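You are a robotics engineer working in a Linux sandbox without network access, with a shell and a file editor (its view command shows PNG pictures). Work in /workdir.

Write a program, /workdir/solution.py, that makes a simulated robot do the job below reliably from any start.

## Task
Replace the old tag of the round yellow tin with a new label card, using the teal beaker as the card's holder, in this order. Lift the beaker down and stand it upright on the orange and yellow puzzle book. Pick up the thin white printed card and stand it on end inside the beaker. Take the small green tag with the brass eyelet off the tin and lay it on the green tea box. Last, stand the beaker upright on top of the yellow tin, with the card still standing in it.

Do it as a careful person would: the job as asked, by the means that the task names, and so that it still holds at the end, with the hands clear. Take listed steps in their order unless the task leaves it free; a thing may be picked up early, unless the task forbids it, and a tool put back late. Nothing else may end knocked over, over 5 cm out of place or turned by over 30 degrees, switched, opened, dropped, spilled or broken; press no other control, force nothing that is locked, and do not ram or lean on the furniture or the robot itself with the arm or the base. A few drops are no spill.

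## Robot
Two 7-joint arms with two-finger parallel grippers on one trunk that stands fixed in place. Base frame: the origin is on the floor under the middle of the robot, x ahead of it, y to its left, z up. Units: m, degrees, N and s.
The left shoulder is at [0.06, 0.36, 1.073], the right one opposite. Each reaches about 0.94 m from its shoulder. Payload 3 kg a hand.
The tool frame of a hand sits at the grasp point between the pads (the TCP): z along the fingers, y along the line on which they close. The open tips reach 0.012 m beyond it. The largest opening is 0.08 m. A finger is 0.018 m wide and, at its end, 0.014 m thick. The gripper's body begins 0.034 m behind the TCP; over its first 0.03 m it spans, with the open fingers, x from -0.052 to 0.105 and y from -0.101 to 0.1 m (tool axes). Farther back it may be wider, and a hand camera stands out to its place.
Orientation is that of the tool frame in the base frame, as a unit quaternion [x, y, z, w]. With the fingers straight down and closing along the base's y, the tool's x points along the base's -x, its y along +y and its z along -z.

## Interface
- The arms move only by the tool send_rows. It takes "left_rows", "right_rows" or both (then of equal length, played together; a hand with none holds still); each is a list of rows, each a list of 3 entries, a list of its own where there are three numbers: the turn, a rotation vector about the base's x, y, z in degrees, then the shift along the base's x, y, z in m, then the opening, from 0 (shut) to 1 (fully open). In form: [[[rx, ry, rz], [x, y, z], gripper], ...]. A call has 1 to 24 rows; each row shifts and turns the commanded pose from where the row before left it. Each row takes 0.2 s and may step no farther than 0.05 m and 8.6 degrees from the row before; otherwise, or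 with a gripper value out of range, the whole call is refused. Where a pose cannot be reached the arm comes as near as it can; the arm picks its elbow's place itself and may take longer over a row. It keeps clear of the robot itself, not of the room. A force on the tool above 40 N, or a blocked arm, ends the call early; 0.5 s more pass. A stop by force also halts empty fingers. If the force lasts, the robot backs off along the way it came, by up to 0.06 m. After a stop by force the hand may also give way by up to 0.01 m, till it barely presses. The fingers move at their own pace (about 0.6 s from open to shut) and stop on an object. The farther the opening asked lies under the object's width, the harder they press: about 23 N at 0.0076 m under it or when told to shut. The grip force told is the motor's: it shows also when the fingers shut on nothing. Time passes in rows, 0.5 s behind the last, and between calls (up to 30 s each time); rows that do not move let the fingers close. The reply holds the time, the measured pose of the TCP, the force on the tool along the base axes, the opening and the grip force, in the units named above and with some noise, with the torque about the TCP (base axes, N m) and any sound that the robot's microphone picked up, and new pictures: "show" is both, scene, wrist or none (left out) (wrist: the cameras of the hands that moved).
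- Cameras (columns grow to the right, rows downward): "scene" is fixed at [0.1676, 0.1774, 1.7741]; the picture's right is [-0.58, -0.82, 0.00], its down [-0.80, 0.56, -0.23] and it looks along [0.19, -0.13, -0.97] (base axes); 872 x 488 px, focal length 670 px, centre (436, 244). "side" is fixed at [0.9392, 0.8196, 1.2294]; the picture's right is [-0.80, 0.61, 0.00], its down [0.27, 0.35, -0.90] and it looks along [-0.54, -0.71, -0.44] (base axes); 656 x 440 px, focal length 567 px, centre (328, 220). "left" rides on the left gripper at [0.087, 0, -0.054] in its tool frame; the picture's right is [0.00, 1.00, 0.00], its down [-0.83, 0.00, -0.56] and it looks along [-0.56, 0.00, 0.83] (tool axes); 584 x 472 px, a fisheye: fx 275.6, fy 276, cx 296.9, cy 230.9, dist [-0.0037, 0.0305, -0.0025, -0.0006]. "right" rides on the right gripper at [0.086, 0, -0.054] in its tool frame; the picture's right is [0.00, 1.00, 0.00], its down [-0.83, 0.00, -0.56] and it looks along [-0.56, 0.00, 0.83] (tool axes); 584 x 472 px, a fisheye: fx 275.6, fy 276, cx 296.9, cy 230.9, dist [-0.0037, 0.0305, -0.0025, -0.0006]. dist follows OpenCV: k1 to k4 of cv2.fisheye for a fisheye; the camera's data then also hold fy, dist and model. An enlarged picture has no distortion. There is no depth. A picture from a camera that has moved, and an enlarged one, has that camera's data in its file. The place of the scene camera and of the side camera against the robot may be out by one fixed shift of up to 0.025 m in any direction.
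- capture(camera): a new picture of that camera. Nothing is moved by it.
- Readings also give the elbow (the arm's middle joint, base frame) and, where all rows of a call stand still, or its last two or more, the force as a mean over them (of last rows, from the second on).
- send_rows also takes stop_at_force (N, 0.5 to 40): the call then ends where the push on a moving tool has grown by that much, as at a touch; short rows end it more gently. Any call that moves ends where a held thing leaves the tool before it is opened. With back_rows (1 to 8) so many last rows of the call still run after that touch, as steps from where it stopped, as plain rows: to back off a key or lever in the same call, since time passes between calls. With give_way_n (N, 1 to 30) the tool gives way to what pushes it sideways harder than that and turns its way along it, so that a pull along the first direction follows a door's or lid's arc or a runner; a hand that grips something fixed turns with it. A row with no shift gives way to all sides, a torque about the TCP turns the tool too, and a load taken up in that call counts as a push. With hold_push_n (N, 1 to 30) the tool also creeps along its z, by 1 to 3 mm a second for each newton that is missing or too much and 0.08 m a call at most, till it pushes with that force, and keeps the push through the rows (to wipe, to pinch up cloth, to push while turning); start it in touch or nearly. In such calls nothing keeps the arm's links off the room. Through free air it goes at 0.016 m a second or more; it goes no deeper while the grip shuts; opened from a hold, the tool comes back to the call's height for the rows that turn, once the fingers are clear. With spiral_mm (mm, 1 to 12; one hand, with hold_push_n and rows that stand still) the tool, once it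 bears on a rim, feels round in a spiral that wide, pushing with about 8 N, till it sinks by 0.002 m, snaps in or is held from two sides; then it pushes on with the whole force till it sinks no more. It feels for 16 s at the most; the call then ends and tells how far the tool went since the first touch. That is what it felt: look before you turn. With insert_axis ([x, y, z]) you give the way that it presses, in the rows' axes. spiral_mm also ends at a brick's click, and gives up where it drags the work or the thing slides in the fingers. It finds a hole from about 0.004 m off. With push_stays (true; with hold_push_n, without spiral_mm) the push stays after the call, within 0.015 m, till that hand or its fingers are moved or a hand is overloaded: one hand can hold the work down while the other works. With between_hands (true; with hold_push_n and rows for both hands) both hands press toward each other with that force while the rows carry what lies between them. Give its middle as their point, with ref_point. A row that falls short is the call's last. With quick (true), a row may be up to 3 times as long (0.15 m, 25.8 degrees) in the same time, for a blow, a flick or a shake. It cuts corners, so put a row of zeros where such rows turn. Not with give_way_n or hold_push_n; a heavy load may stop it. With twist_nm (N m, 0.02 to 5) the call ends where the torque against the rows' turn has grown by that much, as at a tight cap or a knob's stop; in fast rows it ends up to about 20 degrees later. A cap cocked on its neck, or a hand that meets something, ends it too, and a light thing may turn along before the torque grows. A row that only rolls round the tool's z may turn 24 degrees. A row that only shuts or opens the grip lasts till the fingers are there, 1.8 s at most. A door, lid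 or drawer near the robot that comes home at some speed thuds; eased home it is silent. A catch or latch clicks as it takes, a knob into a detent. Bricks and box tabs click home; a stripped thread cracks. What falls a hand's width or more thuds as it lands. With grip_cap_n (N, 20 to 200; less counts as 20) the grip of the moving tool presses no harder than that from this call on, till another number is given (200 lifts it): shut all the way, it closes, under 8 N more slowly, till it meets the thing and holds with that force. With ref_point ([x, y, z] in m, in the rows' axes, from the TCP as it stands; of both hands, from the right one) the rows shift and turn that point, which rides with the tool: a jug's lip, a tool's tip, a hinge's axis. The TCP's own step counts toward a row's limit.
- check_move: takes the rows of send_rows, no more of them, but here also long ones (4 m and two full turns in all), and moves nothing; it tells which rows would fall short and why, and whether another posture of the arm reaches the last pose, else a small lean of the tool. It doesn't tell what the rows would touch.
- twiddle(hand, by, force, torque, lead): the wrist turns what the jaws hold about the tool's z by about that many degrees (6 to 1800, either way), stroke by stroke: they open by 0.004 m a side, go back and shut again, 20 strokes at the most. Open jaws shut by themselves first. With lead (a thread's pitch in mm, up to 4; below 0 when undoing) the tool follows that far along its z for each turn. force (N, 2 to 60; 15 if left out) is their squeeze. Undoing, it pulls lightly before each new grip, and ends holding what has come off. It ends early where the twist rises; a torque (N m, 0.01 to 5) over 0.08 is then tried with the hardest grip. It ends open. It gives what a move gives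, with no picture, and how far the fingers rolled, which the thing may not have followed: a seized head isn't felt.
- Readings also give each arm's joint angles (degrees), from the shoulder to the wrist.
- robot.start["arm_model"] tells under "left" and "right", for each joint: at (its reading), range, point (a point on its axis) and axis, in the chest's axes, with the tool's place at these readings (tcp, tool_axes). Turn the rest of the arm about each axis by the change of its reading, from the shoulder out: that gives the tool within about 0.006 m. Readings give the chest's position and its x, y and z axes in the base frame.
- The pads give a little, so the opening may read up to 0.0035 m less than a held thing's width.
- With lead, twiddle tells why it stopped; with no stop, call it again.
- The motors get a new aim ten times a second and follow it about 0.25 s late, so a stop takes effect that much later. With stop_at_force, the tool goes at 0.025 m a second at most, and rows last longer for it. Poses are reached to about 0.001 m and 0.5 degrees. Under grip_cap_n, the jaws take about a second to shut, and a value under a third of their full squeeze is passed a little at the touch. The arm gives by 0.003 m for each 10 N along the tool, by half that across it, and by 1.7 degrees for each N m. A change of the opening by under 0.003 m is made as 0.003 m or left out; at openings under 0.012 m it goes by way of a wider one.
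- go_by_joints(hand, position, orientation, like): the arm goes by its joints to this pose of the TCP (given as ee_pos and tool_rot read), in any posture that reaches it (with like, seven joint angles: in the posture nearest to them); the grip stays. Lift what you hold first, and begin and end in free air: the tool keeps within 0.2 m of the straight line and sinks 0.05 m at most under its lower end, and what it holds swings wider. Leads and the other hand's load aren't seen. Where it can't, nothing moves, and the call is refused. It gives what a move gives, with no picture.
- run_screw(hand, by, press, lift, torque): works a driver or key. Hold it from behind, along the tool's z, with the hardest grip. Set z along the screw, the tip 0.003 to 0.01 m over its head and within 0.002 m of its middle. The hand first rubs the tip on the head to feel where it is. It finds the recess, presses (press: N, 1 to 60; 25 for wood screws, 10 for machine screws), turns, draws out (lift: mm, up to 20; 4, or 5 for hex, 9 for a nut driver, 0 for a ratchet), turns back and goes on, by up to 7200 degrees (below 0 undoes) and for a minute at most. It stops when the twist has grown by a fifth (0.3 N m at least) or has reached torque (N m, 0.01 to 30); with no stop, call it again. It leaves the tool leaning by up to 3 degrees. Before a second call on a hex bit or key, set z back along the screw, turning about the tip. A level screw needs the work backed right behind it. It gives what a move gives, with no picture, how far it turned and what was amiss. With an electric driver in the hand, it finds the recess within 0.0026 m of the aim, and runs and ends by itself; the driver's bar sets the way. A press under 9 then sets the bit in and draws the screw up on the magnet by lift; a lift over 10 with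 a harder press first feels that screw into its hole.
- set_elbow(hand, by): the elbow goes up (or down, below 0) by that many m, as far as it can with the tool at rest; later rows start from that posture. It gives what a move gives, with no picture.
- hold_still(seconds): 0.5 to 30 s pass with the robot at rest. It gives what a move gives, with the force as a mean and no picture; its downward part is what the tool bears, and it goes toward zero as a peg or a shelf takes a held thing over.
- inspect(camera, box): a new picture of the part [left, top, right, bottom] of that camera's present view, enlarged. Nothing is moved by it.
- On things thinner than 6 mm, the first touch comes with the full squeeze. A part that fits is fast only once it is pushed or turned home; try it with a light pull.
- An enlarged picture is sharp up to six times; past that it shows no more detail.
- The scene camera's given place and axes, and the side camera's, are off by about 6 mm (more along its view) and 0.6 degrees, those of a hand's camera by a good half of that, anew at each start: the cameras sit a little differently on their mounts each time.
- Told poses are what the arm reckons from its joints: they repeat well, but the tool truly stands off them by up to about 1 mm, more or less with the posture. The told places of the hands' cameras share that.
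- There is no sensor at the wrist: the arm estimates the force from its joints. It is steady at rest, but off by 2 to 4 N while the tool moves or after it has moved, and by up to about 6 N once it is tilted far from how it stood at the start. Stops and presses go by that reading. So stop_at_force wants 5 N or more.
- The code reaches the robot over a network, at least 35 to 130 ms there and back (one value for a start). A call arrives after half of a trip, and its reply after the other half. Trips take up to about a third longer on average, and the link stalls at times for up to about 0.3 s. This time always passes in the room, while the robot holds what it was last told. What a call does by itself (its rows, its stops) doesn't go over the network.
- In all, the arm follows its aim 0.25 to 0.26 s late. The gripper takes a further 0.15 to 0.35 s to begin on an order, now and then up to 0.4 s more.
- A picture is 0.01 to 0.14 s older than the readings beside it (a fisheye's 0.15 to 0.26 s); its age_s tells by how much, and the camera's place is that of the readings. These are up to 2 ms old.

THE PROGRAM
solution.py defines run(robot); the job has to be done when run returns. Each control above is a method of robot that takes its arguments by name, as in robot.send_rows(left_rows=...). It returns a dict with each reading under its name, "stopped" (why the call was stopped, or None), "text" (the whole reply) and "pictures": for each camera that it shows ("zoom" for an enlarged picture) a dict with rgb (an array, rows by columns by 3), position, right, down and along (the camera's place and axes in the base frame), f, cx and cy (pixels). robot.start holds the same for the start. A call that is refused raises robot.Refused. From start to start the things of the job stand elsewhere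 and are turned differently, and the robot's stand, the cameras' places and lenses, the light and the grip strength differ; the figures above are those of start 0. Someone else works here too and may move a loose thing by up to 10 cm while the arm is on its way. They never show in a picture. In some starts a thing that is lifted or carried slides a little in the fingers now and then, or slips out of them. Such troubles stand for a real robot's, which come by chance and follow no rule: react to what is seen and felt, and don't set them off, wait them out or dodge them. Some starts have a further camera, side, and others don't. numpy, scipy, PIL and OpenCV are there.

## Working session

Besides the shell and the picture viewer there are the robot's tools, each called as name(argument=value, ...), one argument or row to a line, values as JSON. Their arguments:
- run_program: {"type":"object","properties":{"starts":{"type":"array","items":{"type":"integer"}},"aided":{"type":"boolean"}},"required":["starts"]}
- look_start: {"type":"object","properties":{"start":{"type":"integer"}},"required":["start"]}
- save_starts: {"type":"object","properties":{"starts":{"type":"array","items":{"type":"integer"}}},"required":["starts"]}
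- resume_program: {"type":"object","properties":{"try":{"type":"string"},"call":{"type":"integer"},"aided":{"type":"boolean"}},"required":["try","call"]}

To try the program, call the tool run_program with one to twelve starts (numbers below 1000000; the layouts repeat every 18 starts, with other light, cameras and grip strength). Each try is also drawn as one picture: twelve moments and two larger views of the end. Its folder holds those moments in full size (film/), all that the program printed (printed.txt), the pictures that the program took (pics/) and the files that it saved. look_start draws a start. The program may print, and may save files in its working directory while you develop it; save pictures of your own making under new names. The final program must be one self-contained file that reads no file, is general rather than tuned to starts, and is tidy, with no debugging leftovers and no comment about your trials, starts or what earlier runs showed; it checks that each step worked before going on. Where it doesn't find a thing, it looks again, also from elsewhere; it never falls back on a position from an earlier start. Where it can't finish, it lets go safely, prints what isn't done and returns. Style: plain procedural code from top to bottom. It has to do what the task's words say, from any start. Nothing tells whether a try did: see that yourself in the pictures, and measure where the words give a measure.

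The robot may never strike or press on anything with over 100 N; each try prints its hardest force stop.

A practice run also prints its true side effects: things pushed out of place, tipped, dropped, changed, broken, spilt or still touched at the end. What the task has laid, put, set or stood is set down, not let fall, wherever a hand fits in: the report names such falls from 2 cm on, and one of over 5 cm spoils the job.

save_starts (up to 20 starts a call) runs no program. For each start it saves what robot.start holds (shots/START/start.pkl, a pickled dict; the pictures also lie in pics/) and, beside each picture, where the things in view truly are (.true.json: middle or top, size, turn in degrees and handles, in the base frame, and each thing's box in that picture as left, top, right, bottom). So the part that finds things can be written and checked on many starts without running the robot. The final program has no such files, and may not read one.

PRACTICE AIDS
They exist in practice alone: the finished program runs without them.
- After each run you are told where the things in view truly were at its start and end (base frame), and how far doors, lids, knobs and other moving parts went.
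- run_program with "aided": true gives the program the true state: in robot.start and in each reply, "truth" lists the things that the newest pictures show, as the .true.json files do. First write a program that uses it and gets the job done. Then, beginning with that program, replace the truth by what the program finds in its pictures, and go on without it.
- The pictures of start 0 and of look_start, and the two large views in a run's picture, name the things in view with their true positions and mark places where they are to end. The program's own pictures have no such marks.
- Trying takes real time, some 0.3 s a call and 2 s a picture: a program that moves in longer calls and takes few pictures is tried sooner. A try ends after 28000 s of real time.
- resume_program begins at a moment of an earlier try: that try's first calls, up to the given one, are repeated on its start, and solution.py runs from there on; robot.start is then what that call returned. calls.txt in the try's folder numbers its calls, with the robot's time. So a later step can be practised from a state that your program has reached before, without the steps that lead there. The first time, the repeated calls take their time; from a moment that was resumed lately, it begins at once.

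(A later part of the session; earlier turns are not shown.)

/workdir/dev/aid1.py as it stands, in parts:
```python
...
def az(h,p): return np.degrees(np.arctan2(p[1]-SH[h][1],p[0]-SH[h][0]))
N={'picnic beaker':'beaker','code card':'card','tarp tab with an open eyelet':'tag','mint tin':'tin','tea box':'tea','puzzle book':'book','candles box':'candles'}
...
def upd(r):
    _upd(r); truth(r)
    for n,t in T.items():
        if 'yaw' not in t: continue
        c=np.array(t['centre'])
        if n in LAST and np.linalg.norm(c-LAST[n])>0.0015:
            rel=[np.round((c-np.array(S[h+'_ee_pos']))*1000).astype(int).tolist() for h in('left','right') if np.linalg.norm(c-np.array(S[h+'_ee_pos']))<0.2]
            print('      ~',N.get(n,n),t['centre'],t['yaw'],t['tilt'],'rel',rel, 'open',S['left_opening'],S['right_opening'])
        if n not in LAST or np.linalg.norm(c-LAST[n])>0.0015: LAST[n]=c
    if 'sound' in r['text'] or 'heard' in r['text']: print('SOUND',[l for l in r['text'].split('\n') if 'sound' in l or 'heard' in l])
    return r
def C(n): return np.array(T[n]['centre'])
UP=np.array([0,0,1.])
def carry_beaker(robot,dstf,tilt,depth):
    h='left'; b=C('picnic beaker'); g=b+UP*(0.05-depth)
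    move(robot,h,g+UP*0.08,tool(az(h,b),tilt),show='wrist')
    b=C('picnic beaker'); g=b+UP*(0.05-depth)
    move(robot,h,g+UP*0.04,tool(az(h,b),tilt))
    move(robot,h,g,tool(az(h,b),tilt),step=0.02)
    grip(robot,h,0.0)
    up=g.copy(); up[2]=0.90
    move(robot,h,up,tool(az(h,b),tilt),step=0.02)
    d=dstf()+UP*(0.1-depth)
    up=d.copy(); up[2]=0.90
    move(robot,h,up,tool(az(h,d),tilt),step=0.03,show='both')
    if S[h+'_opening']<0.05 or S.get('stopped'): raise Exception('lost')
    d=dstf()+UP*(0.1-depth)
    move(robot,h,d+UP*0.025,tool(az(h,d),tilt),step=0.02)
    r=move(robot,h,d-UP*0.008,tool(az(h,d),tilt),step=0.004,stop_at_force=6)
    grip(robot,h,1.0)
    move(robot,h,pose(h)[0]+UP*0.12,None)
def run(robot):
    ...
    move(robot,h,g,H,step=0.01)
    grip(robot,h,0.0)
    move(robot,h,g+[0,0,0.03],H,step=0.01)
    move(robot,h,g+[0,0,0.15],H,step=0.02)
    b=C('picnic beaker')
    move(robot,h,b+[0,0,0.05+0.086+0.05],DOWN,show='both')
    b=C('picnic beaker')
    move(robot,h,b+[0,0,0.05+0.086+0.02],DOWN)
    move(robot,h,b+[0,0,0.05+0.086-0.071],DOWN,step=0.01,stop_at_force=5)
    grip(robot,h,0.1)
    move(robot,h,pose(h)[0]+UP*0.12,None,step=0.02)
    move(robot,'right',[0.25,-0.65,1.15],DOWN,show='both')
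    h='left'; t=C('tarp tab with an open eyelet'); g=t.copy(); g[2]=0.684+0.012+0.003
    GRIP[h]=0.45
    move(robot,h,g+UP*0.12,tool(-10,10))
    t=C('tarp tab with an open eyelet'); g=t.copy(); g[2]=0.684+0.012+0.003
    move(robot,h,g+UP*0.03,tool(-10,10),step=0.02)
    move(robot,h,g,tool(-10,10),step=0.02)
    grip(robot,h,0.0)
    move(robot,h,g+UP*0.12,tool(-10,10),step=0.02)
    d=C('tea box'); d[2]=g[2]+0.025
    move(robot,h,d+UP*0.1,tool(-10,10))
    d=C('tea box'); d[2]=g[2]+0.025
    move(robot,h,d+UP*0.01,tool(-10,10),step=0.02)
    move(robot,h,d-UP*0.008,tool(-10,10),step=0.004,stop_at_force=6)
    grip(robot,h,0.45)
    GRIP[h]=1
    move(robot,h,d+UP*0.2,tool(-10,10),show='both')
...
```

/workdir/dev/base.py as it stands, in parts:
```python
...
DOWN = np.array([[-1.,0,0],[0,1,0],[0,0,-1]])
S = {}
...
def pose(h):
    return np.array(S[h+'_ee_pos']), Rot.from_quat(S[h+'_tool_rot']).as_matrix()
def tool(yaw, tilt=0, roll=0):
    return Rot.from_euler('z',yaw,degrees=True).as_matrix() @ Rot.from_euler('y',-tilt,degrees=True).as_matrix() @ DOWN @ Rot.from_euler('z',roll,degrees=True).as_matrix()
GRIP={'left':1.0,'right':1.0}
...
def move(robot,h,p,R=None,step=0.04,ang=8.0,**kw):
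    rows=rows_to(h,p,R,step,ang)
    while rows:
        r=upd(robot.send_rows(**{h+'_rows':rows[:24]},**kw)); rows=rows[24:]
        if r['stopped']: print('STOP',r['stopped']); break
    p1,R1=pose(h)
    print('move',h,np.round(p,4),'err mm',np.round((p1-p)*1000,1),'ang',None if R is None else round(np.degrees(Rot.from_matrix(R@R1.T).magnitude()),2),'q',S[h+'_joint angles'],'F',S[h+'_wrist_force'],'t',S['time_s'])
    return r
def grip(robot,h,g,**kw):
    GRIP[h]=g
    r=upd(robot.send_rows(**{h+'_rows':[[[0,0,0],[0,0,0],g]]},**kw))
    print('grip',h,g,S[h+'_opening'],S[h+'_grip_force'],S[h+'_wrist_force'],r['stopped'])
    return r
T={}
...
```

```bash
cd /workdir/runs; for s in 3 7 11; do echo == $s; grep -vE "^move right \[ 0.25|^grip" 004_start$s/printed.txt | head -42 | grep -E "~|STOP" | cut -c1-110; done; echo; for s in 0 1 2 4 5 6 8 9 10; do echo == $s $(grep -E "~ (book|tin|tea|candles)" 004_start$s/printed.txt | cut -c1-80);  grep -E "~ (beaker)" 004_start$s/printed.txt | head -4 | grep -o "rel.*" | tr '\n' ' '; echo; done
```

```text
== 3
      ~ beaker [0.48, 0.346, 0.866] -90.0 0 rel [[1, -1, -34]] open 0.0689 0.0801
      ~ beaker [0.374, -0.307, 0.866] -152.0 1 rel [[0, -1, -34]] open 0.0689 0.0801
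      ~ beaker [0.372, -0.305, 0.713] -152.0 1 rel [[0, -1, -33]] open 0.0689 0.0801
      ~ beaker [0.373, -0.305, 0.688] -152.0 0 rel [[0, -1, -34]] open 0.0689 0.0801
STOP stopped in row 9 (left hand): the force on the tool changed by as much as was asked; the commanded pose n
      ~ card [0.53, 0.125, 0.79] -90.0 0 rel [[0, 44, 0]] open 0.0799 0.0007
      ~ card [0.531, 0.125, 0.91] -90.0 0 rel [[1, 44, 0]] open 0.0799 0.0007
      ~ card [0.373, -0.304, 0.83] 22.0 90 rel [[0, 0, -44]] open 0.0799 0.0007
      ~ card [0.374, -0.305, 0.8] -135.0 90 rel [[1, 0, -44]] open 0.0799 0.0007
      ~ card [0.373, -0.305, 0.709] 11.0 90 rel [[0, 0, -44]] open 0.0799 0.0007
      ~ card [0.373, -0.305, 0.693] 124.0 90 rel [[1, 0, -60]] open 0.0799 0.0073
      ~ tag [0.745, 0.151, 0.806] -90.0 0 rel [[0, -1, -12]] open 0.0129 0.0073
      ~ tag [0.481, 0.344, 0.807] -91.0 0 rel [[0, -1, -18]] open 0.0126 0.0073
      ~ tag [0.48, 0.343, 0.712] -91.0 0 rel [[-1, -1, -46]] open 0.0 0.0073
STOP stopped in row 4 (left hand): the held thing left the tool; the commanded pose is now the measured one
STOP stopped in row 9 (left hand): the force on the tool changed by as much as was asked; the commanded pose n
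== 7
      ~ beaker [0.479, 0.294, 0.867] -90.0 0 rel [[0, -1, -33]] open 0.0679 0.0799
      ~ beaker [0.373, -0.354, 0.867] -148.0 1 rel [[-1, 0, -33]] open 0.0679 0.0799
      ~ beaker [0.373, -0.354, 0.713] -148.0 0 rel [[-1, 0, -33]] open 0.0679 0.0799
      ~ beaker [0.372, -0.354, 0.688] -147.0 0 rel [[-1, 0, -33]] open 0.0679 0.0799
STOP stopped in row 9 (left hand): the force on the tool changed by as much as was asked; the commanded pose n
      ~ card [0.532, 0.074, 0.791] -91.0 0 rel [[2, 44, 1]] open 0.0797 0.0007
      ~ card [0.53, 0.076, 0.912] -90.0 0 rel [[1, 45, 2]] open 0.0797 0.0007
      ~ card [0.371, -0.354, 0.829] 4.0 90 rel [[-1, 0, -46]] open 0.0797 0.0007
      ~ card [0.371, -0.353, 0.798] -1.0 90 rel [[-1, 1, -47]] open 0.0797 0.0007
      ~ beaker [0.369, -0.354, 0.688] -147.0 0 rel [[-3, 0, -64]] open 0.0797 0.0007
      ~ card [0.371, -0.353, 0.705] -1.0 90 rel [[-1, 1, -46]] open 0.0797 0.0007
      ~ card [0.371, -0.354, 0.693] -10.0 89 rel [[-1, 0, -59]] open 0.0797 0.0074
      ~ tag [0.745, 0.101, 0.807] -90.0 1 rel [[1, 0, -12]] open 0.0131 0.0074
      ~ tag [0.481, 0.295, 0.807] -91.0 0 rel [[0, 0, -18]] open 0.0128 0.0074
      ~ tag [0.48, 0.295, 0.712] -91.0 0 rel [[0, 0, -22]] open 0.0 0.0074
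STOP stopped in row 5 (left hand): the held thing left the tool; the commanded pose is now the measured one
STOP stopped in row 3 (left hand): the force on the tool changed by as much as was asked; the commanded pose n
== 11
      ~ beaker [0.481, 0.344, 0.857] -89.0 0 rel [[1, 0, -43]] open 0.0697 0.0799
      ~ beaker [0.373, -0.303, 0.858] -152.0 0 rel [[0, 0, -42]] open 0.0697 0.0799
      ~ beaker [0.371, -0.305, 0.703] -152.0 1 rel [[0, -1, -43]] open 0.0697 0.0799
      ~ beaker [0.373, -0.305, 0.688] -152.0 0 rel [[0, -1, -43]] open 0.0697 0.0799
STOP stopped in row 6 (left hand): the force on the tool changed by as much as was asked; the commanded pose n
      ~ card [0.531, 0.124, 0.79] -90.0 0 rel [[1, 44, 0]] open 0.0797 0.0005
      ~ card [0.529, 0.126, 0.91] -90.0 1 rel [[0, 44, 0]] open 0.0797 0.0005
      ~ card [0.373, -0.304, 0.83] -63.0 90 rel [[0, 1, -44]] open 0.0797 0.0005
      ~ card [0.373, -0.305, 0.801] -72.0 90 rel [[0, 1, -44]] open 0.0797 0.0005
      ~ card [0.373, -0.304, 0.709] -44.0 90 rel [[-1, 0, -44]] open 0.0797 0.0005
      ~ card [0.373, -0.305, 0.693] -74.0 89 rel [[-1, 0, -60]] open 0.0797 0.0073
      ~ tag [0.745, 0.151, 0.808] -90.0 1 rel [[0, 0, -12]] open 0.013 0.0073
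      ~ tag [0.58, 0.271, 0.637] -91.0 0 rel [[26, -20, -186]] open 0.0 0.0073
STOP stopped in row 7 (left hand): the held thing left the tool; the commanded pose is now the measured one
STOP stopped in row 5 (left hand): the force on the tool changed by as much as was asked; the commanded pose n

== 0
rel [[0, 0, -33]] open 0.0672 0.08 rel [[0, 0, -32]] open 0.0672 0.08 rel [[0, 0, -33]] open 0.0672 0.08 rel [[0, 0, -33]] open 0.0672 0.08 
== 1
rel [[0, 0, -32]] open 0.0688 0.0802 rel [[1, 0, -32]] open 0.0688 0.0802 rel [[1, 1, -32]] open 0.0688 0.0802 rel [[0, 0, -32]] open 0.0688 0.0802 
== 2
rel [[0, 0, -33]] open 0.0688 0.08 rel [[1, -1, -33]] open 0.0688 0.08 rel [[1, -1, -33]] open 0.0688 0.08 rel [[1, -1, -32]] open 0.0688 0.08 
== 4
rel [[0, 0, -33]] open 0.0686 0.0799 rel [[0, -1, -33]] open 0.0686 0.0799 rel [[0, 0, -33]] open 0.0686 0.0799 rel [[0, -1, -33]] open 0.0686 0.0799 
== 5
rel [[-1, 1, -33]] open 0.0684 0.08 rel [[1, 0, -33]] open 0.0684 0.08 rel [[1, 0, -33]] open 0.0684 0.08 rel [[1, 0, -33]] open 0.0684 0.08 
== 6
rel [[-1, 0, -33]] open 0.0685 0.08 rel [[0, 0, -33]] open 0.0685 0.08 rel [[-1, 0, -33]] open 0.0685 0.08 rel [[0, 0, -33]] open 0.0685 0.08 
== 8
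rel [[0, 0, -33]] open 0.0682 0.08 rel [[0, 0, -33]] open 0.0682 0.08 rel [[-1, 0, -34]] open 0.0682 0.08 rel [[0, -1, -34]] open 0.0682 0.08 
== 9
rel [[0, 0, -32]] open 0.0685 0.08 rel [[1, 0, -32]] open 0.0685 0.08 rel [[0, 0, -33]] open 0.0685 0.08 rel [[0, 0, -33]] open 0.0685 0.08 
== 10
rel [[0, 0, -33]] open 0.0688 0.08 rel [[1, 0, -33]] open 0.0688 0.08 rel [[1, -1, -33]] open 0.0688 0.08 rel [[0, 0, -33]] open 0.0688 0.08 
```

```bash
cd /workdir; cat > dev/quiet.py <<'E'
_LOG=open('log.txt','w')
def print(*a):
    _LOG.write(' '.join(str(x) for x in a)+'\n'); _LOG.flush()
E
python3 - <<'E'
s=open('dev/aid1.py').read()
a=s.index("    move(robot,h,b+[0,0,0.05+0.086-0.071]"); b=s.index("    grip(robot,h,0.1)")
s=s[:a]+'''    for z in (0.06,0.07,0.074,0.078,0.082,0.086,0.09,0.094):
        r=move(robot,h,b+[0,0,0.05+0.086-z],DOWN,step=0.004,stop_at_force=5); print('   z',z,pose(h)[0],S['right_wrist_force'],T['picnic beaker']['tilt'])
        if r['stopped']: break
'''+s[b:]
a=s.index("    move(robot,h,g,tool(-10,10),step=0.02)\n    grip"); b=s.index("    move(robot,h,g+UP*0.12,tool(-10,10),step=0.02)")
s=s[:a]+'''    for op in (0.45,0.21):
        move(robot,h,g+UP*0.005,tool(-10,10),step=0.02); grip(robot,h,op)
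        move(robot,h,g-UP*0.012,tool(-10,10),step=0.003,stop_at_force=5); print('   touch',op,pose(h)[0],S['left_wrist_force'])
    grip(robot,h,0.0)
    g=pose(h)[0]
'''+s[b:]
open('dev/aid2.py','w').write(s)
E
cat dev/quiet.py dev/base.py dev/aid2.py | sed "s/print('move',h,np.round(p,4).*/print('move',h,np.round(p,3),'t',S['time_s'])/" > solution.py
```

```text
(no output)
```

run_program(
  starts=[15,19,23,24,27,31,35,13],
  aided=true,
)

```text
start 15: the program ran to its end; ended at 109 s after 57 calls; force stops 1, the hardest at 40 N; side effects: none; picture: runs/005_start15/film.png
truly, at the start (base frame, m): picnic beaker middle [0.48, 0.345, 0.755], turned -90.0 degrees; puzzle book middle [0.373, -0.324, 0.634], turned -82.0 degrees; code card middle [0.53, 0.125, 0.76], turned -90.0 degrees; tarp tab with an open eyelet middle [0.745, 0.151, 0.687], turned -90.0 degrees; tea box middle [0.48, 0.345, 0.667], turned -90.0 degrees; mint tin middle [0.745, 0.151, 0.655], turned -90.0 degrees; candles box middle [0.53, 0.125, 0.695], turned -90.0 degrees; card box middle [0.294, 0.043, 0.662], turned -115.0 degrees; snack packet middle [0.456, -0.155, 0.64], turned -65.0 degrees
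truly, at the end (base frame, m): picnic beaker middle [0.747, 0.152, 0.73], turned -106.0 degrees; puzzle book middle [0.373, -0.324, 0.634], turned -82.0 degrees; code card middle [0.747, 0.152, 0.735], turned 108.0 degrees; tarp tab with an open eyelet middle [0.482, 0.345, 0.712], turned -90.0 degrees; tea box middle [0.48, 0.345, 0.667], turned -90.0 degrees; mint tin middle [0.745, 0.151, 0.655], turned -90.0 degrees
truly, parts that move: fan speed key slides from 0 (shut) to 3 (open) mm: -0 at the start, -0 to -0 on the way, -0 at the end; fan rotor turns from 0 (shut) to 360 (open) degrees: 0 at the start, 0 to 0 on the way, 0 at the end; speaker key slides from 0 (shut) to 3 (open) mm: -0 at the start, -0 to -0 on the way, -0 at the end

start 19: the program ran to its end; ended at 120 s after 59 calls; force stops 0; side effects: none; picture: runs/005_start19/film.png
truly, at the start (base frame, m): picnic beaker middle [0.48, 0.345, 0.755], turned -90.0 degrees; puzzle book middle [0.373, -0.324, 0.634], turned -82.0 degrees; code card middle [0.53, 0.125, 0.76], turned -90.0 degrees; tarp tab with an open eyelet middle [0.745, 0.151, 0.687], turned -90.0 degrees; tea box middle [0.48, 0.345, 0.667], turned -90.0 degrees; mint tin middle [0.745, 0.151, 0.655], turned -90.0 degrees; fan rotor middle [0.821, -0.319, 0.996], turned to 0.0 degrees (shut 0.0, open 360.0); speaker key middle [0.762, -0.066, 0.716], slid to -0.0 (shut 0.0, open 0.003); cordless fan middle [0.822, -0.314, 0.867], turned -98.0 degrees; candles box middle [0.53, 0.125, 0.695], turned -90.0 degrees; portable speaker middle [0.762, -0.066, 0.672], turned -98.0 degrees
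truly, at the end (base frame, m): picnic beaker middle [0.744, 0.151, 0.73], turned -106.0 degrees; puzzle book middle [0.373, -0.324, 0.634], turned -82.0 degrees; code card middle [0.744, 0.152, 0.731], turned -41.0 degrees; tarp tab with an open eyelet middle [0.481, 0.345, 0.712], turned -90.0 degrees; tea box middle [0.48, 0.345, 0.667], turned -90.0 degrees; mint tin middle [0.745, 0.151, 0.655], turned -90.0 degrees
truly, parts that move: fan rotor turns from 0 (shut) to 360 (open) degrees: 0 at the start, 0 to 0 on the way, 0 at the end; speaker key slides from 0 (shut) to 3 (open) mm: -0 at the start, -0 to -0 on the way, -0 at the end; fan speed key slides from 0 (shut) to 3 (open) mm: -0 at the start, -0 to -0 on the way, -0 at the end

start 23: the program ran to its end; ended at 110 s after 58 calls; force stops 0; side effects: none; picture: runs/005_start23/film.png
truly, at the start (base frame, m): picnic beaker middle [0.53, 0.395, 0.755], turned -90.0 degrees; puzzle book middle [0.423, -0.274, 0.634], turned -82.0 degrees; code card middle [0.58, 0.175, 0.76], turned -90.0 degrees; tarp tab with an open eyelet middle [0.795, 0.201, 0.687], turned -90.0 degrees; tea box middle [0.53, 0.395, 0.667], turned -90.0 degrees; mint tin middle [0.795, 0.201, 0.655], turned -90.0 degrees; candles box middle [0.58, 0.175, 0.695], turned -90.0 degrees; speaker key middle [0.812, -0.015, 0.716], slid to -0.0 (shut 0.0, open 0.003); snack packet middle [0.506, -0.105, 0.64], turned -65.0 degrees; fan rotor middle [0.871, -0.269, 0.996], turned to 0.0 degrees (shut 0.0, open 360.0); cordless fan middle [0.872, -0.263, 0.867], turned -98.0 degrees; card box middle [0.344, 0.093, 0.662], turned -115.0 degrees; portable speaker middle [0.812, -0.015, 0.672], turned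 -98.0 degrees
truly, at the end (base frame, m): picnic beaker middle [0.796, 0.203, 0.73], turned -107.0 degrees; puzzle book middle [0.423, -0.274, 0.634], turned -82.0 degrees; code card middle [0.795, 0.204, 0.734], turned 135.0 degrees; tarp tab with an open eyelet middle [0.53, 0.396, 0.712], turned -91.0 degrees; tea box middle [0.53, 0.395, 0.667], turned -90.0 degrees; mint tin middle [0.795, 0.201, 0.655], turned -90.0 degrees; candles box middle [0.58, 0.175, 0.695], turned -90.0 degrees
truly, parts that move: speaker key slides from 0 (shut) to 3 (open) mm: -0 at the start, -0 to -0 on the way, -0 at the end; fan rotor turns from 0 (shut) to 360 (open) degrees: 0 at the start, 0 to 0 on the way, 0 at the end; fan speed key slides from 0 (shut) to 3 (open) mm: -0 at the start, -0 to -0 on the way, -0 at the end

start 24: the program ran to its end; ended at 113 s after 57 calls; force stops 0; side effects: none; picture: runs/005_start24/film.png
truly, at the start (base frame, m): picnic beaker middle [0.48, 0.395, 0.755], turned -90.0 degrees; puzzle book middle [0.373, -0.274, 0.634], turned -82.0 degrees; code card middle [0.53, 0.175, 0.76], turned -90.0 degrees; tarp tab with an open eyelet middle [0.745, 0.201, 0.687], turned -90.0 degrees; tea box middle [0.48, 0.395, 0.667], turned -90.0 degrees; mint tin middle [0.745, 0.201, 0.655], turned -90.0 degrees; fan rotor middle [0.821, -0.269, 0.996], turned to 0.0 degrees (shut 0.0, open 360.0); cordless fan middle [0.822, -0.264, 0.867], turned -98.0 degrees; speaker key middle [0.762, -0.016, 0.716], slid to -0.0 (shut 0.0, open 0.003); candles box middle [0.53, 0.175, 0.695], turned -90.0 degrees; portable speaker middle [0.762, -0.016, 0.672], turned -98.0 degrees
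truly, at the end (base frame, m): picnic beaker middle [0.747, 0.201, 0.73], turned -107.0 degrees; puzzle book middle [0.373, -0.274, 0.634], turned -82.0 degrees; code card middle [0.746, 0.202, 0.739], turned 117.0 degrees; tarp tab with an open eyelet middle [0.48, 0.394, 0.712], turned -90.0 degrees; tea box middle [0.48, 0.395, 0.667], turned -90.0 degrees; mint tin middle [0.745, 0.201, 0.655], turned -90.0 degrees; candles box middle [0.53, 0.175, 0.695], turned -90.0 degrees
truly, parts that move: fan rotor turns from 0 (shut) to 360 (open) degrees: 0 at the start, 0 to 0 on the way, 0 at the end; speaker key slides from 0 (shut) to 3 (open) mm: -0 at the start, -0 to -0 on the way, -0 at the end; fan speed key slides from 0 (shut) to 3 (open) mm: -0 at the start, -0 to -0 on the way, -0 at the end

start 27: the program ran to its end; ended at 114 s after 58 calls; force stops 0; side effects: none; picture: runs/005_start27/film.png
truly, at the start (base frame, m): picnic beaker middle [0.53, 0.395, 0.755], turned -90.0 degrees; puzzle book middle [0.423, -0.274, 0.634], turned -82.0 degrees; code card middle [0.58, 0.175, 0.76], turned -90.0 degrees; tarp tab with an open eyelet middle [0.795, 0.201, 0.687], turned -90.0 degrees; tea box middle [0.53, 0.395, 0.667], turned -90.0 degrees; mint tin middle [0.795, 0.201, 0.655], turned -90.0 degrees; fan rotor middle [0.871, -0.269, 0.996], turned to 0.0 degrees (shut 0.0, open 360.0); cordless fan middle [0.872, -0.263, 0.867], turned -98.0 degrees; speaker key middle [0.812, -0.015, 0.716], slid to -0.0 (shut 0.0, open 0.003); candles box middle [0.58, 0.175, 0.695], turned -90.0 degrees
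truly, at the end (base frame, m): picnic beaker middle [0.795, 0.201, 0.73], turned -106.0 degrees; puzzle book middle [0.423, -0.274, 0.634], turned -82.0 degrees; code card middle [0.795, 0.201, 0.731], turned -41.0 degrees; tarp tab with an open eyelet middle [0.531, 0.394, 0.712], turned -90.0 degrees; tea box middle [0.53, 0.395, 0.667], turned -90.0 degrees; mint tin middle [0.795, 0.201, 0.655], turned -90.0 degrees; candles box middle [0.58, 0.175, 0.695], turned -90.0 degrees
truly, parts that move: fan rotor turns from 0 (shut) to 360 (open) degrees: 0 at the start, 0 to 0 on the way, 0 at the end; speaker key slides from 0 (shut) to 3 (open) mm: -0 at the start, -0 to -0 on the way, -0 at the end; fan speed key slides from 0 (shut) to 3 (open) mm: -0 at the start, -0 to -0 on the way, -0 at the end

start 31: the program ran to its end; ended at 116 s after 59 calls; force stops 0; side effects: none; picture: runs/005_start31/film.png
truly, at the start (base frame, m): picnic beaker middle [0.48, 0.395, 0.755], turned -90.0 degrees; puzzle book middle [0.373, -0.274, 0.634], turned -82.0 degrees; code card middle [0.53, 0.175, 0.76], turned -90.0 degrees; tarp tab with an open eyelet middle [0.745, 0.201, 0.687], turned -90.0 degrees; tea box middle [0.48, 0.395, 0.667], turned -90.0 degrees; mint tin middle [0.745, 0.201, 0.655], turned -90.0 degrees; fan rotor middle [0.821, -0.269, 0.996], turned to 0.0 degrees (shut 0.0, open 360.0); cordless fan middle [0.822, -0.263, 0.867], turned -98.0 degrees; speaker key middle [0.762, -0.015, 0.716], slid to -0.0 (shut 0.0, open 0.003); candles box middle [0.53, 0.175, 0.695], turned -90.0 degrees; portable speaker middle [0.762, -0.015, 0.672], turned -98.0 degrees
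truly, at the end (base frame, m): picnic beaker middle [0.745, 0.202, 0.73], turned -107.0 degrees; puzzle book middle [0.373, -0.274, 0.634], turned -82.0 degrees; code card middle [0.746, 0.201, 0.732], turned -26.0 degrees; tarp tab with an open eyelet middle [0.481, 0.395, 0.712], turned -90.0 degrees; tea box middle [0.48, 0.395, 0.667], turned -90.0 degrees; mint tin middle [0.745, 0.201, 0.655], turned -90.0 degrees; candles box middle [0.53, 0.175, 0.695], turned -90.0 degrees
truly, parts that move: fan rotor turns from 0 (shut) to 360 (open) degrees: 0 at the start, 0 to 0 on the way, 0 at the end; speaker key slides from 0 (shut) to 3 (open) mm: -0 at the start, -0 to -0 on the way, -0 at the end; fan speed key slides from 0 (shut) to 3 (open) mm: -0 at the start, -0 to -0 on the way, -0 at the end

start 35: the program ran to its end; ended at 104 s after 52 calls; force stops 0; side effects: none; picture: runs/005_start35/film.png
truly, at the start (base frame, m): picnic beaker middle [0.48, 0.345, 0.755], turned -90.0 degrees; puzzle book middle [0.373, -0.324, 0.634], turned -82.0 degrees; code card middle [0.53, 0.125, 0.76], turned -90.0 degrees; tarp tab with an open eyelet middle [0.745, 0.151, 0.687], turned -90.0 degrees; tea box middle [0.48, 0.345, 0.667], turned -90.0 degrees; mint tin middle [0.745, 0.151, 0.655], turned -90.0 degrees; candles box middle [0.53, 0.125, 0.695], turned -90.0 degrees; snack packet middle [0.456, -0.155, 0.64], turned -65.0 degrees; speaker key middle [0.762, -0.066, 0.716], slid to -0.0 (shut 0.0, open 0.003); card box middle [0.294, 0.043, 0.662], turned -115.0 degrees; fan rotor middle [0.821, -0.319, 0.996], turned to 0.0 degrees (shut 0.0, open 360.0); cordless fan middle [0.822, -0.314, 0.867], turned -98.0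 degrees
truly, at the end (base frame, m): picnic beaker middle [0.745, 0.15, 0.73], turned -105.0 degrees; puzzle book middle [0.373, -0.324, 0.634], turned -82.0 degrees; code card middle [0.744, 0.15, 0.735], turned 172.0 degrees; tarp tab with an open eyelet middle [0.48, 0.344, 0.712], turned -90.0 degrees; tea box middle [0.48, 0.345, 0.667], turned -90.0 degrees; mint tin middle [0.745, 0.15, 0.655], turned -90.0 degrees
truly, parts that move: speaker key slides from 0 (shut) to 3 (open) mm: -0 at the start, -0 to -0 on the way, -0 at the end; fan rotor turns from 0 (shut) to 360 (open) degrees: 0 at the start, 0 to 0 on the way, 0 at the end; fan speed key slides from 0 (shut) to 3 (open) mm: -0 at the start, -0 to -0 on the way, -0 at the end

start 13: the program ran to its end; ended at 115 s after 59 calls; force stops 0; side effects: none; picture: runs/005_start13/film.png
truly, at the start (base frame, m): picnic beaker middle [0.48, 0.395, 0.755], turned -90.0 degrees; puzzle book middle [0.373, -0.274, 0.634], turned -82.0 degrees; code card middle [0.53, 0.175, 0.76], turned -90.0 degrees; tarp tab with an open eyelet middle [0.745, 0.201, 0.687], turned -90.0 degrees; tea box middle [0.48, 0.395, 0.667], turned -90.0 degrees; mint tin middle [0.745, 0.201, 0.655], turned -90.0 degrees; snack packet middle [0.456, -0.105, 0.64], turned -65.0 degrees; card box middle [0.294, 0.093, 0.662], turned -115.0 degrees
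truly, at the end (base frame, m): picnic beaker middle [0.744, 0.2, 0.73], turned -105.0 degrees; puzzle book middle [0.373, -0.274, 0.634], turned -82.0 degrees; code card middle [0.744, 0.2, 0.731], turned -40.0 degrees; tarp tab with an open eyelet middle [0.482, 0.395, 0.712], turned -90.0 degrees; tea box middle [0.48, 0.395, 0.667], turned -90.0 degrees; mint tin middle [0.745, 0.201, 0.655], turned -90.0 degrees; candles box middle [0.53, 0.175, 0.695], turned -90.0 degrees
truly, parts that move: fan speed key slides from 0 (shut) to 3 (open) mm: -0 at the start, -0 to -0 on the way, -0 at the end; fan rotor turns from 0 (shut) to 360 (open) degrees: 0 at the start, 0 to 0 on the way, 0 at the end; speaker key slides from 0 (shut) to 3 (open) mm: -0 at the start, -0 to -0 on the way, -0 at the end
```

```bash
cd /workdir/runs; for s in 15 19 23 24 27 31 35 13; do echo == $s; grep -E "   z 0.0[789]|touch|~ tag|left the tool|~ (book|tin|tea|candles)|SOUND" 005_start$s/log.txt | cut -c1-100;  grep -E "~ (beaker)" 005_start$s/log.txt  | grep -o "rel.*]]" | tr '\n' ' '; echo; grep -E "~ (card)" 005_start$s/log.txt  | grep -o "rel.*]]" | tr '\n' ' '; echo; done
```

```text
== 15
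   z 0.07 [ 0.3724 -0.3029  0.7533] [0.2, 0.3, -1.2] 0
   z 0.074 [ 0.3714 -0.3029  0.7508] [0.1, 0.4, -1.4] 0
   z 0.078 [ 0.3716 -0.3028  0.7463] [-0.5, 1.5, -1.8] 0
   z 0.082 [ 0.3724 -0.3034  0.7423] [0.9, 0.5, -2.6] 0
   z 0.086 [ 0.3722 -0.3031  0.7397] [0.3, -0.5, -2.8] 0
   touch 0.45 [0.7452 0.1509 0.6983] [0.2, -0.5, 2.0]
   touch 0.21 [0.746  0.1513 0.6992] [-0.1, 0.5, 0.9]
      ~ tag [0.746, 0.151, 0.807] -90.0 1 rel [[1, 0, -12]] open 0.0131 0.0074
      ~ tag [0.482, 0.345, 0.812] -90.0 0 rel [[2, -1, -12]] open 0.0131 0.0074
      ~ tag [0.481, 0.345, 0.722] -90.0 0 rel [[1, 0, -12]] open 0.0131 0.0074
      ~ tag [0.481, 0.344, 0.712] -90.0 0 rel [[1, -1, -11]] open 0.0131 0.0074
rel [[0, 0, -34]] rel [[1, 1, -34]] rel [[0, 1, -35]] rel [[0, 0, -34]] rel [[-1, 0, -54]] rel [[2, -1, -36]] rel [[2, 1, -37]] rel [[2, 0, -37]] rel [[2, 1, -37]] 
rel [[0, 44, -1]] rel [[0, 44, -1]] rel [[1, 0, -45]] rel [[0, 0, -45]] rel [[0, 0, -45]] rel [[0, 0, -44]] rel [[0, 0, -45]] rel [[0, 0, -44]] rel [[0, 0, -45]] rel [[0, 0, -45]] rel [[0, 0, -47]] rel [[2, -1, -31]] rel [[2, 1, -32]] rel [[2, 0, -31]] rel [[2, 1, -32]] 
== 19
   z 0.07 [ 0.3733 -0.3036  0.754 ] [-0.9, -2.0, 0.6] 0
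   z 0.074 [ 0.3726 -0.304   0.7502] [0.9, -1.9, -0.1] 0
   z 0.078 [ 0.3733 -0.3045  0.7457] [0.4, -1.3, -0.5] 0
   z 0.082 [ 0.3731 -0.304   0.7424] [0.5, -1.7, -0.5] 0
   z 0.086 [ 0.373  -0.304   0.7382] [1.1, -2.4, 1.1] 0
   z 0.09 [ 0.3727 -0.3038  0.735 ] [-2.3, -2.6, 4.0] 0
   z 0.094 [ 0.3729 -0.3035  0.7339] [-1.2, -2.2, 2.5] 0
   touch 0.45 [0.745  0.1516 0.6967] [-0.5, -0.4, 2.3]
   touch 0.21 [0.745  0.1517 0.6974] [0.4, 2.8, 0.8]
      ~ tag [0.745, 0.151, 0.807] -90.0 0 rel [[0, 0, -10]] open 0.0129 0.0071
      ~ tag [0.481, 0.344, 0.812] -90.0 1 rel [[1, -1, -10]] open 0.0129 0.0071
      ~ tag [0.481, 0.345, 0.722] -90.0 0 rel [[1, 0, -11]] open 0.0129 0.0071
      ~ tag [0.481, 0.345, 0.712] -90.0 0 rel [[1, 0, -10]] open 0.0133 0.0071
rel [[0, -1, -32]] rel [[1, -1, -32]] rel [[0, 0, -32]] rel [[0, -1, -32]] rel [[-1, 1, -37]] rel [[-1, 0, -37]] rel [[-1, 0, -36]] rel [[-1, 0, -37]] 
rel [[0, 45, 0]] rel [[0, 45, 0]] rel [[1, 1, -44]] rel [[1, 1, -44]] rel [[1, 0, -45]] rel [[1, 1, -44]] rel [[0, 0, -44]] rel [[1, 1, -45]] rel [[1, 0, -44]] rel [[0, 0, -44]] rel [[0, 1, -45]] rel [[1, 1, -45]] rel [[-1, 2, -35]] rel [[-1, 0, -36]] rel [[-1, 0, -35]] rel [[-1, 0, -35]] 
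== 23
   z 0.07 [ 0.4243 -0.253   0.7545] [0.8, -0.8, 0.1] 0
   z 0.074 [ 0.4243 -0.2535  0.7495] [0.9, 0.3, 0.4] 0
   z 0.078 [ 0.4227 -0.2525  0.7465] [-0.4, -1.6, 1.4] 0
   z 0.082 [ 0.4242 -0.2535  0.7416] [0.3, -1.4, 0.2] 0
   z 0.086 [ 0.4241 -0.2525  0.738 ] [0.8, -1.3, -0.1] 0
   z 0.09 [ 0.4241 -0.2533  0.7372] [0.5, -1.3, -2.3] 1
   touch 0.45 [0.7946 0.2014 0.6972] [-0.1, -0.8, 3.7]
   touch 0.21 [0.7962 0.2007 0.6979] [-1.4, 0.4, 1.6]
      ~ tag [0.796, 0.202, 0.806] -90.0 1 rel [[1, 1, -12]] open 0.013 0.0073
      ~ tag [0.531, 0.394, 0.806] -91.0 0 rel [[1, 0, -17]] open 0.0127 0.0073
      ~ tag [0.531, 0.396, 0.716] -91.0 0 rel [[1, 0, -17]] open 0.0127 0.0073
      ~ tag [0.531, 0.396, 0.712] -91.0 0 rel [[0, 0, -16]] open 0.0127 0.0073
rel [[0, 1, -33]] rel [[1, 0, -33]] rel [[1, 1, -33]] rel [[1, 0, -34]] rel [[1, 0, -37]] rel [[0, 1, -36]] rel [[1, 1, -37]] rel [[1, 1, -37]] 
rel [[0, 45, 0]] rel [[1, 45, 0]] rel [[0, 1, -45]] rel [[0, 0, -45]] rel [[1, 1, -45]] rel [[1, 1, -44]] rel [[1, 1, -45]] rel [[0, 1, -45]] rel [[1, 1, -45]] rel [[0, -1, -44]] rel [[0, 0, -45]] rel [[1, 1, -33]] rel [[0, 1, -33]] rel [[0, 2, -33]] rel [[0, 1, -33]] rel [[0, 3, -33]] 
== 24
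   z 0.07 [ 0.3737 -0.2536  0.7536] [0.6, -0.5, 2.2] 0
   z 0.074 [ 0.3725 -0.2545  0.7502] [0.4, 0.5, 1.3] 0
   z 0.078 [ 0.3731 -0.2536  0.746 ] [0.3, 0.2, 0.5] 0
   z 0.082 [ 0.3733 -0.2536  0.7426] [-0.2, 0.2, 0.7] 0
   z 0.086 [ 0.373  -0.2539  0.7416] [-0.7, 0.1, -2.3] 0
   touch 0.45 [0.7453 0.2005 0.6969] [-0.8, -0.8, 0.1]
   touch 0.21 [0.7453 0.2013 0.6974] [-0.2, -2.9, -0.2]
      ~ tag [0.745, 0.201, 0.806] -90.0 0 rel [[1, 0, -11]] open 0.0131 0.0074
      ~ tag [0.48, 0.395, 0.813] -90.0 0 rel [[0, 0, -11]] open 0.0131 0.0074
      ~ tag [0.481, 0.395, 0.722] -90.0 0 rel [[0, 0, -11]] open 0.0131 0.0074
      ~ tag [0.48, 0.394, 0.712] -90.0 0 rel [[0, 0, -11]] open 0.0131 0.0074
rel [[0, 0, -32]] rel [[0, 0, -32]] rel [[-1, 0, -33]] rel [[0, 0, -33]] rel [[1, 1, -54]] rel [[1, -1, -37]] rel [[1, 0, -37]] rel [[1, 0, -37]] rel [[1, 0, -37]] 
rel [[0, 43, 0]] rel [[0, 43, 0]] rel [[-1, 0, -44]] rel [[0, 0, -44]] rel [[0, 1, -43]] rel [[0, 1, -44]] rel [[1, 1, -44]] rel [[0, 0, -44]] rel [[0, 1, -44]] rel [[1, 2, -45]] rel [[1, 0, -28]] rel [[0, 1, -28]] rel [[0, 1, -29]] rel [[0, 1, -28]] 
== 27
   z 0.07 [ 0.4226 -0.2545  0.7533] [-1.2, -0.6, 1.0] 0
   z 0.074 [ 0.4231 -0.2534  0.7502] [-1.7, -0.7, -0.2] 0
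   z 0.078 [ 0.4229 -0.2542  0.7459] [-1.0, -1.7, 1.0] 0
   z 0.082 [ 0.4231 -0.2539  0.7421] [-1.4, -0.8, 0.8] 0
   z 0.086 [ 0.4229 -0.2539  0.7392] [-1.6, -1.0, 2.9] 0
   z 0.09 [ 0.423  -0.2534  0.7351] [-1.1, -0.9, 1.7] 0
   touch 0.45 [0.7953 0.2012 0.6959] [1.0, -0.9, 0.9]
   touch 0.21 [0.7956 0.2011 0.6963] [1.0, -0.6, 0.3]
      ~ tag [0.795, 0.201, 0.806] -90.0 0 rel [[1, 0, -10]] open 0.0129 0.0073
      ~ tag [0.53, 0.394, 0.812] -90.0 1 rel [[0, -1, -10]] open 0.0129 0.0073
      ~ tag [0.531, 0.394, 0.721] -90.0 0 rel [[1, 0, -10]] open 0.0129 0.0073
      ~ tag [0.531, 0.394, 0.712] -90.0 0 rel [[0, 0, -10]] open 0.0129 0.0073
rel [[0, -1, -32]] rel [[1, 1, -31]] rel [[0, 0, -31]] rel [[-1, 0, -32]] rel [[0, 0, -36]] rel [[1, -1, -36]] rel [[0, 0, -36]] rel [[1, 0, -36]] 
rel [[-1, 45, 0]] rel [[-1, 45, 0]] rel [[0, 0, -46]] rel [[-1, 1, -46]] rel [[-1, 0, -46]] rel [[-1, 1, -45]] rel [[-1, 0, -46]] rel [[0, 0, -46]] rel [[0, 0, -46]] rel [[0, 0, -46]] rel [[-1, 0, -46]] rel [[0, 1, -35]] rel [[1, -1, -35]] rel [[0, 0, -34]] rel [[1, 0, -35]] 
== 31
   z 0.07 [ 0.3728 -0.2532  0.754 ] [0.5, -1.0, 2.0] 0
   z 0.074 [ 0.373  -0.2525  0.75  ] [-0.1, -0.3, 1.9] 0
   z 0.078 [ 0.3736 -0.2531  0.7455] [0.0, 0.2, 2.3] 0
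   z 0.082 [ 0.3726 -0.2529  0.7426] [0.1, 0.1, 4.0] 0
   z 0.086 [ 0.3735 -0.2531  0.7385] [0.3, 0.8, 5.7] 0
   z 0.09 [ 0.373  -0.253   0.7348] [-0.6, 0.2, 8.1] 0
   z 0.094 [ 0.3727 -0.2528  0.734 ] [-2.2, 0.5, 3.1] 0
   touch 0.45 [0.7451 0.2008 0.6969] [0.5, -2.2, 1.2]
   touch 0.21 [0.7454 0.2008 0.697 ] [1.7, -0.8, -0.7]
      ~ tag [0.745, 0.202, 0.806] -90.0 0 rel [[0, 0, -11]] open 0.0129 0.0072
      ~ tag [0.481, 0.395, 0.812] -90.0 0 rel [[1, 0, -10]] open 0.0129 0.0072
      ~ tag [0.481, 0.395, 0.722] -90.0 0 rel [[1, 1, -11]] open 0.0129 0.0072
      ~ tag [0.481, 0.395, 0.712] -90.0 0 rel [[1, 0, -10]] open 0.0129 0.0072
rel [[-1, 0, -32]] rel [[0, 0, -31]] rel [[0, 0, -32]] rel [[0, 0, -32]] rel [[-1, 3, -46]] rel [[0, 1, -36]] rel [[-1, 1, -36]] rel [[0, 0, -37]] rel [[-1, 1, -37]] 
rel [[0, 44, 1]] rel [[0, 45, 0]] rel [[-1, 0, -44]] rel [[0, 0, -44]] rel [[0, 0, -45]] rel [[-1, 0, -44]] rel [[0, -1, -45]] rel [[-1, 0, -45]] rel [[-1, 0, -45]] rel [[-1, 0, -45]] rel [[-1, 0, -45]] rel [[-1, 2, -45]] rel [[0, -1, -35]] rel [[0, 0, -35]] rel [[1, -1, -35]] rel [[0, 0, -35]] 
== 35
   touch 0.45 [0.7454 0.15   0.6969] [0.3, 2.2, -0.7]
   touch 0.21 [0.7448 0.1506 0.6971] [0.3, 1.0, -1.3]
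      ~ tag [0.745, 0.151, 0.806] -90.0 1 rel [[1, -1, -11]] open 0.0129 0.0072
      ~ tag [0.481, 0.344, 0.812] -90.0 0 rel [[1, -1, -11]] open 0.0128 0.0072
      ~ tag [0.482, 0.345, 0.722] -90.0 0 rel [[1, -1, -10]] open 0.0128 0.0072
      ~ tag [0.48, 0.344, 0.711] -90.0 0 rel [[0, -1, -11]] open 0.0129 0.0072
rel [[0, 0, -31]] rel [[0, 0, -32]] rel [[0, 0, -32]] rel [[0, -1, -32]] rel [[0, 0, -36]] rel [[0, -1, -37]] rel [[0, 0, -36]] rel [[0, -1, -36]] 
rel [[1, 44, 0]] rel [[1, 44, 0]] rel [[1, 1, -44]] rel [[0, 0, -44]] rel [[0, 0, -44]] rel [[0, 0, -129]] rel [[0, 1, -31]] rel [[0, -1, -31]] rel [[-1, 0, -31]] rel [[-1, 0, -31]] 
== 13
   z 0.07 [ 0.3732 -0.2546  0.7537] [0.8, -0.4, 0.9] 0
   z 0.074 [ 0.3728 -0.2537  0.7503] [0.5, 0.2, 1.1] 0
   z 0.078 [ 0.3727 -0.2542  0.7464] [0.7, 0.4, 1.3] 0
   z 0.082 [ 0.3726 -0.2538  0.7422] [-0.3, -0.4, 4.1] 0
   z 0.086 [ 0.3737 -0.2539  0.7385] [-1.2, -0.1, 3.7] 0
   z 0.09 [ 0.3741 -0.2539  0.7347] [0.5, 0.4, 5.4] 0
   z 0.094 [ 0.3738 -0.2534  0.7349] [-0.8, 0.7, 2.6] 0
   touch 0.45 [0.7447 0.2004 0.6966] [0.9, 1.3, 0.6]
   touch 0.21 [0.7445 0.2004 0.6969] [0.7, 4.0, -2.7]
      ~ tag [0.746, 0.2, 0.806] -90.0 0 rel [[1, -1, -11]] open 0.0131 0.0071
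      ~ tag [0.481, 0.395, 0.811] -90.0 0 rel [[1, 0, -11]] open 0.0131 0.0071
      ~ tag [0.482, 0.395, 0.722] -90.0 0 rel [[2, -1, -11]] open 0.0131 0.0071
      ~ tag [0.482, 0.394, 0.712] -90.0 0 rel [[1, -1, -10]] open 0.0131 0.0071
rel [[0, -1, -32]] rel [[-1, 0, -32]] rel [[-1, 0, -33]] rel [[-1, 0, -32]] rel [[0, 0, -51]] rel [[-1, 1, -37]] rel [[-1, 0, -36]] rel [[-1, -1, -37]] rel [[-1, -1, -37]] 
rel [[1, 45, 0]] rel [[1, 44, 0]] rel [[0, -1, -46]] rel [[0, 0, -45]] rel [[1, -1, -45]] rel [[1, 0, -45]] rel [[0, 0, -45]] rel [[0, 0, -45]] rel [[0, 0, -45]] rel [[0, 0, -46]] rel [[0, 0, -46]] rel [[-1, 1, -36]] rel [[-1, -1, -35]] rel [[0, -1, -35]] rel [[0, -1, -35]] 
```

```bash
cd /workdir; python3 - <<'E'
s=open('dev/aid1.py').read()
s=s[:s.index('def carry_beaker')].replace("            print('      ~'","            if 0: print('      ~'")
s+='''
def shuttle(robot,h,name,n):
    p0=pose(h)[0]; last=None; t0=S['time_s']
    for i in range(n):
        r=move(robot,h,p0+[0,0.12*((i+1)%2),0],None,step=0.03)
        p,R=pose(h); rel=np.round((C(name)-p)*1000)
        if last is None or np.abs(rel-last).max()>2: print('   ',N[name],'t',round(S['time_s']-t0,1),rel,'tilt',T[name]['tilt'],C(name),'open',S[h+'_opening'],S[h+'_grip_force'],r['stopped']); last=rel
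        if r['stopped']: return False
    return True
def run(robot):
    upd(robot.start)
    move(robot,'right',[0.25,-0.65,1.15],DOWN,show='both')
    h='left'; b=C('picnic beaker'); g=b+UP*(0.05-0.017); R=tool(az(h,b),20)
    move(robot,h,g+UP*0.08,R); move(robot,h,g,R,step=0.02); grip(robot,h,0)
    move(robot,h,g+UP*0.1,R); move(robot,h,[0.68,g[1],0.85],R,show='scene')
    if shuttle(robot,h,'picnic beaker',14):
        move(robot,h,[0.68,g[1]+0.1,0.76],R); move(robot,h,[0.68,g[1]+0.1,0.70],R,stop_at_force=6)
    grip(robot,h,1); move(robot,h,pose(h)[0]+UP*0.15,None)
    t=C('tarp tab with an open eyelet'); g=t.copy(); g[2]=0.6975; R=tool(-10,5); GRIP[h]=0.4
    move(robot,h,g+UP*0.15,R,show='scene'); move(robot,h,g,R,step=0.02); grip(robot,h,0); move(robot,h,g+UP*0.05,R); move(robot,h,g+[-0.08,0.08,0.05],R)
    if shuttle(robot,h,'tarp tab with an open eyelet',14):
        move(robot,h,pose(h)[0]-UP*0.11,None,stop_at_force=6)
    grip(robot,h,1); move(robot,h,pose(h)[0]+UP*0.2,None)
    move(robot,'left',[0.45,0.5,1.05],DOWN)
    h='right'; c=C('code card'); c[2]=0.7604
    H=Rot.from_euler('x',90,degrees=True).as_matrix()@DOWN
    move(robot,h,[0.45,-0.2,1.05],DOWN,show='both')
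    GRIP[h]=0.25
    g=c+[0,-0.0425-0.002,0]
    move(robot,h,g+[0,-0.04,0.15],H)
    move(robot,h,g+[0,-0.04,0],H,step=0.02)
    move(robot,h,g,H,step=0.01)
    grip(robot,h,0.0)
    move(robot,h,g+[0,0,0.003],H); move(robot,h,g+[0,-0.016,0.003],H); move(robot,h,g+[0,-0.016,0.0005],H)
    grip(robot,h,0.25); print('card after pull',C('code card')-c,T['code card']['yaw'])
    move(robot,h,g,H,step=0.01); grip(robot,h,0.0)
    move(robot,h,g+[0,0,0.12],H,step=0.02)
    move(robot,h,[c[0]-0.1,c[1]-0.2,0.85],DOWN,show='scene')
    shuttle(robot,h,'code card',14)
'''
open('dev/aid3.py','w').write(s)
E
cat dev/quiet.py dev/base.py dev/aid3.py | sed "s/print('move',h,np.round(p,4).*/pass/" > solution.py
```

```text
(no output)
```

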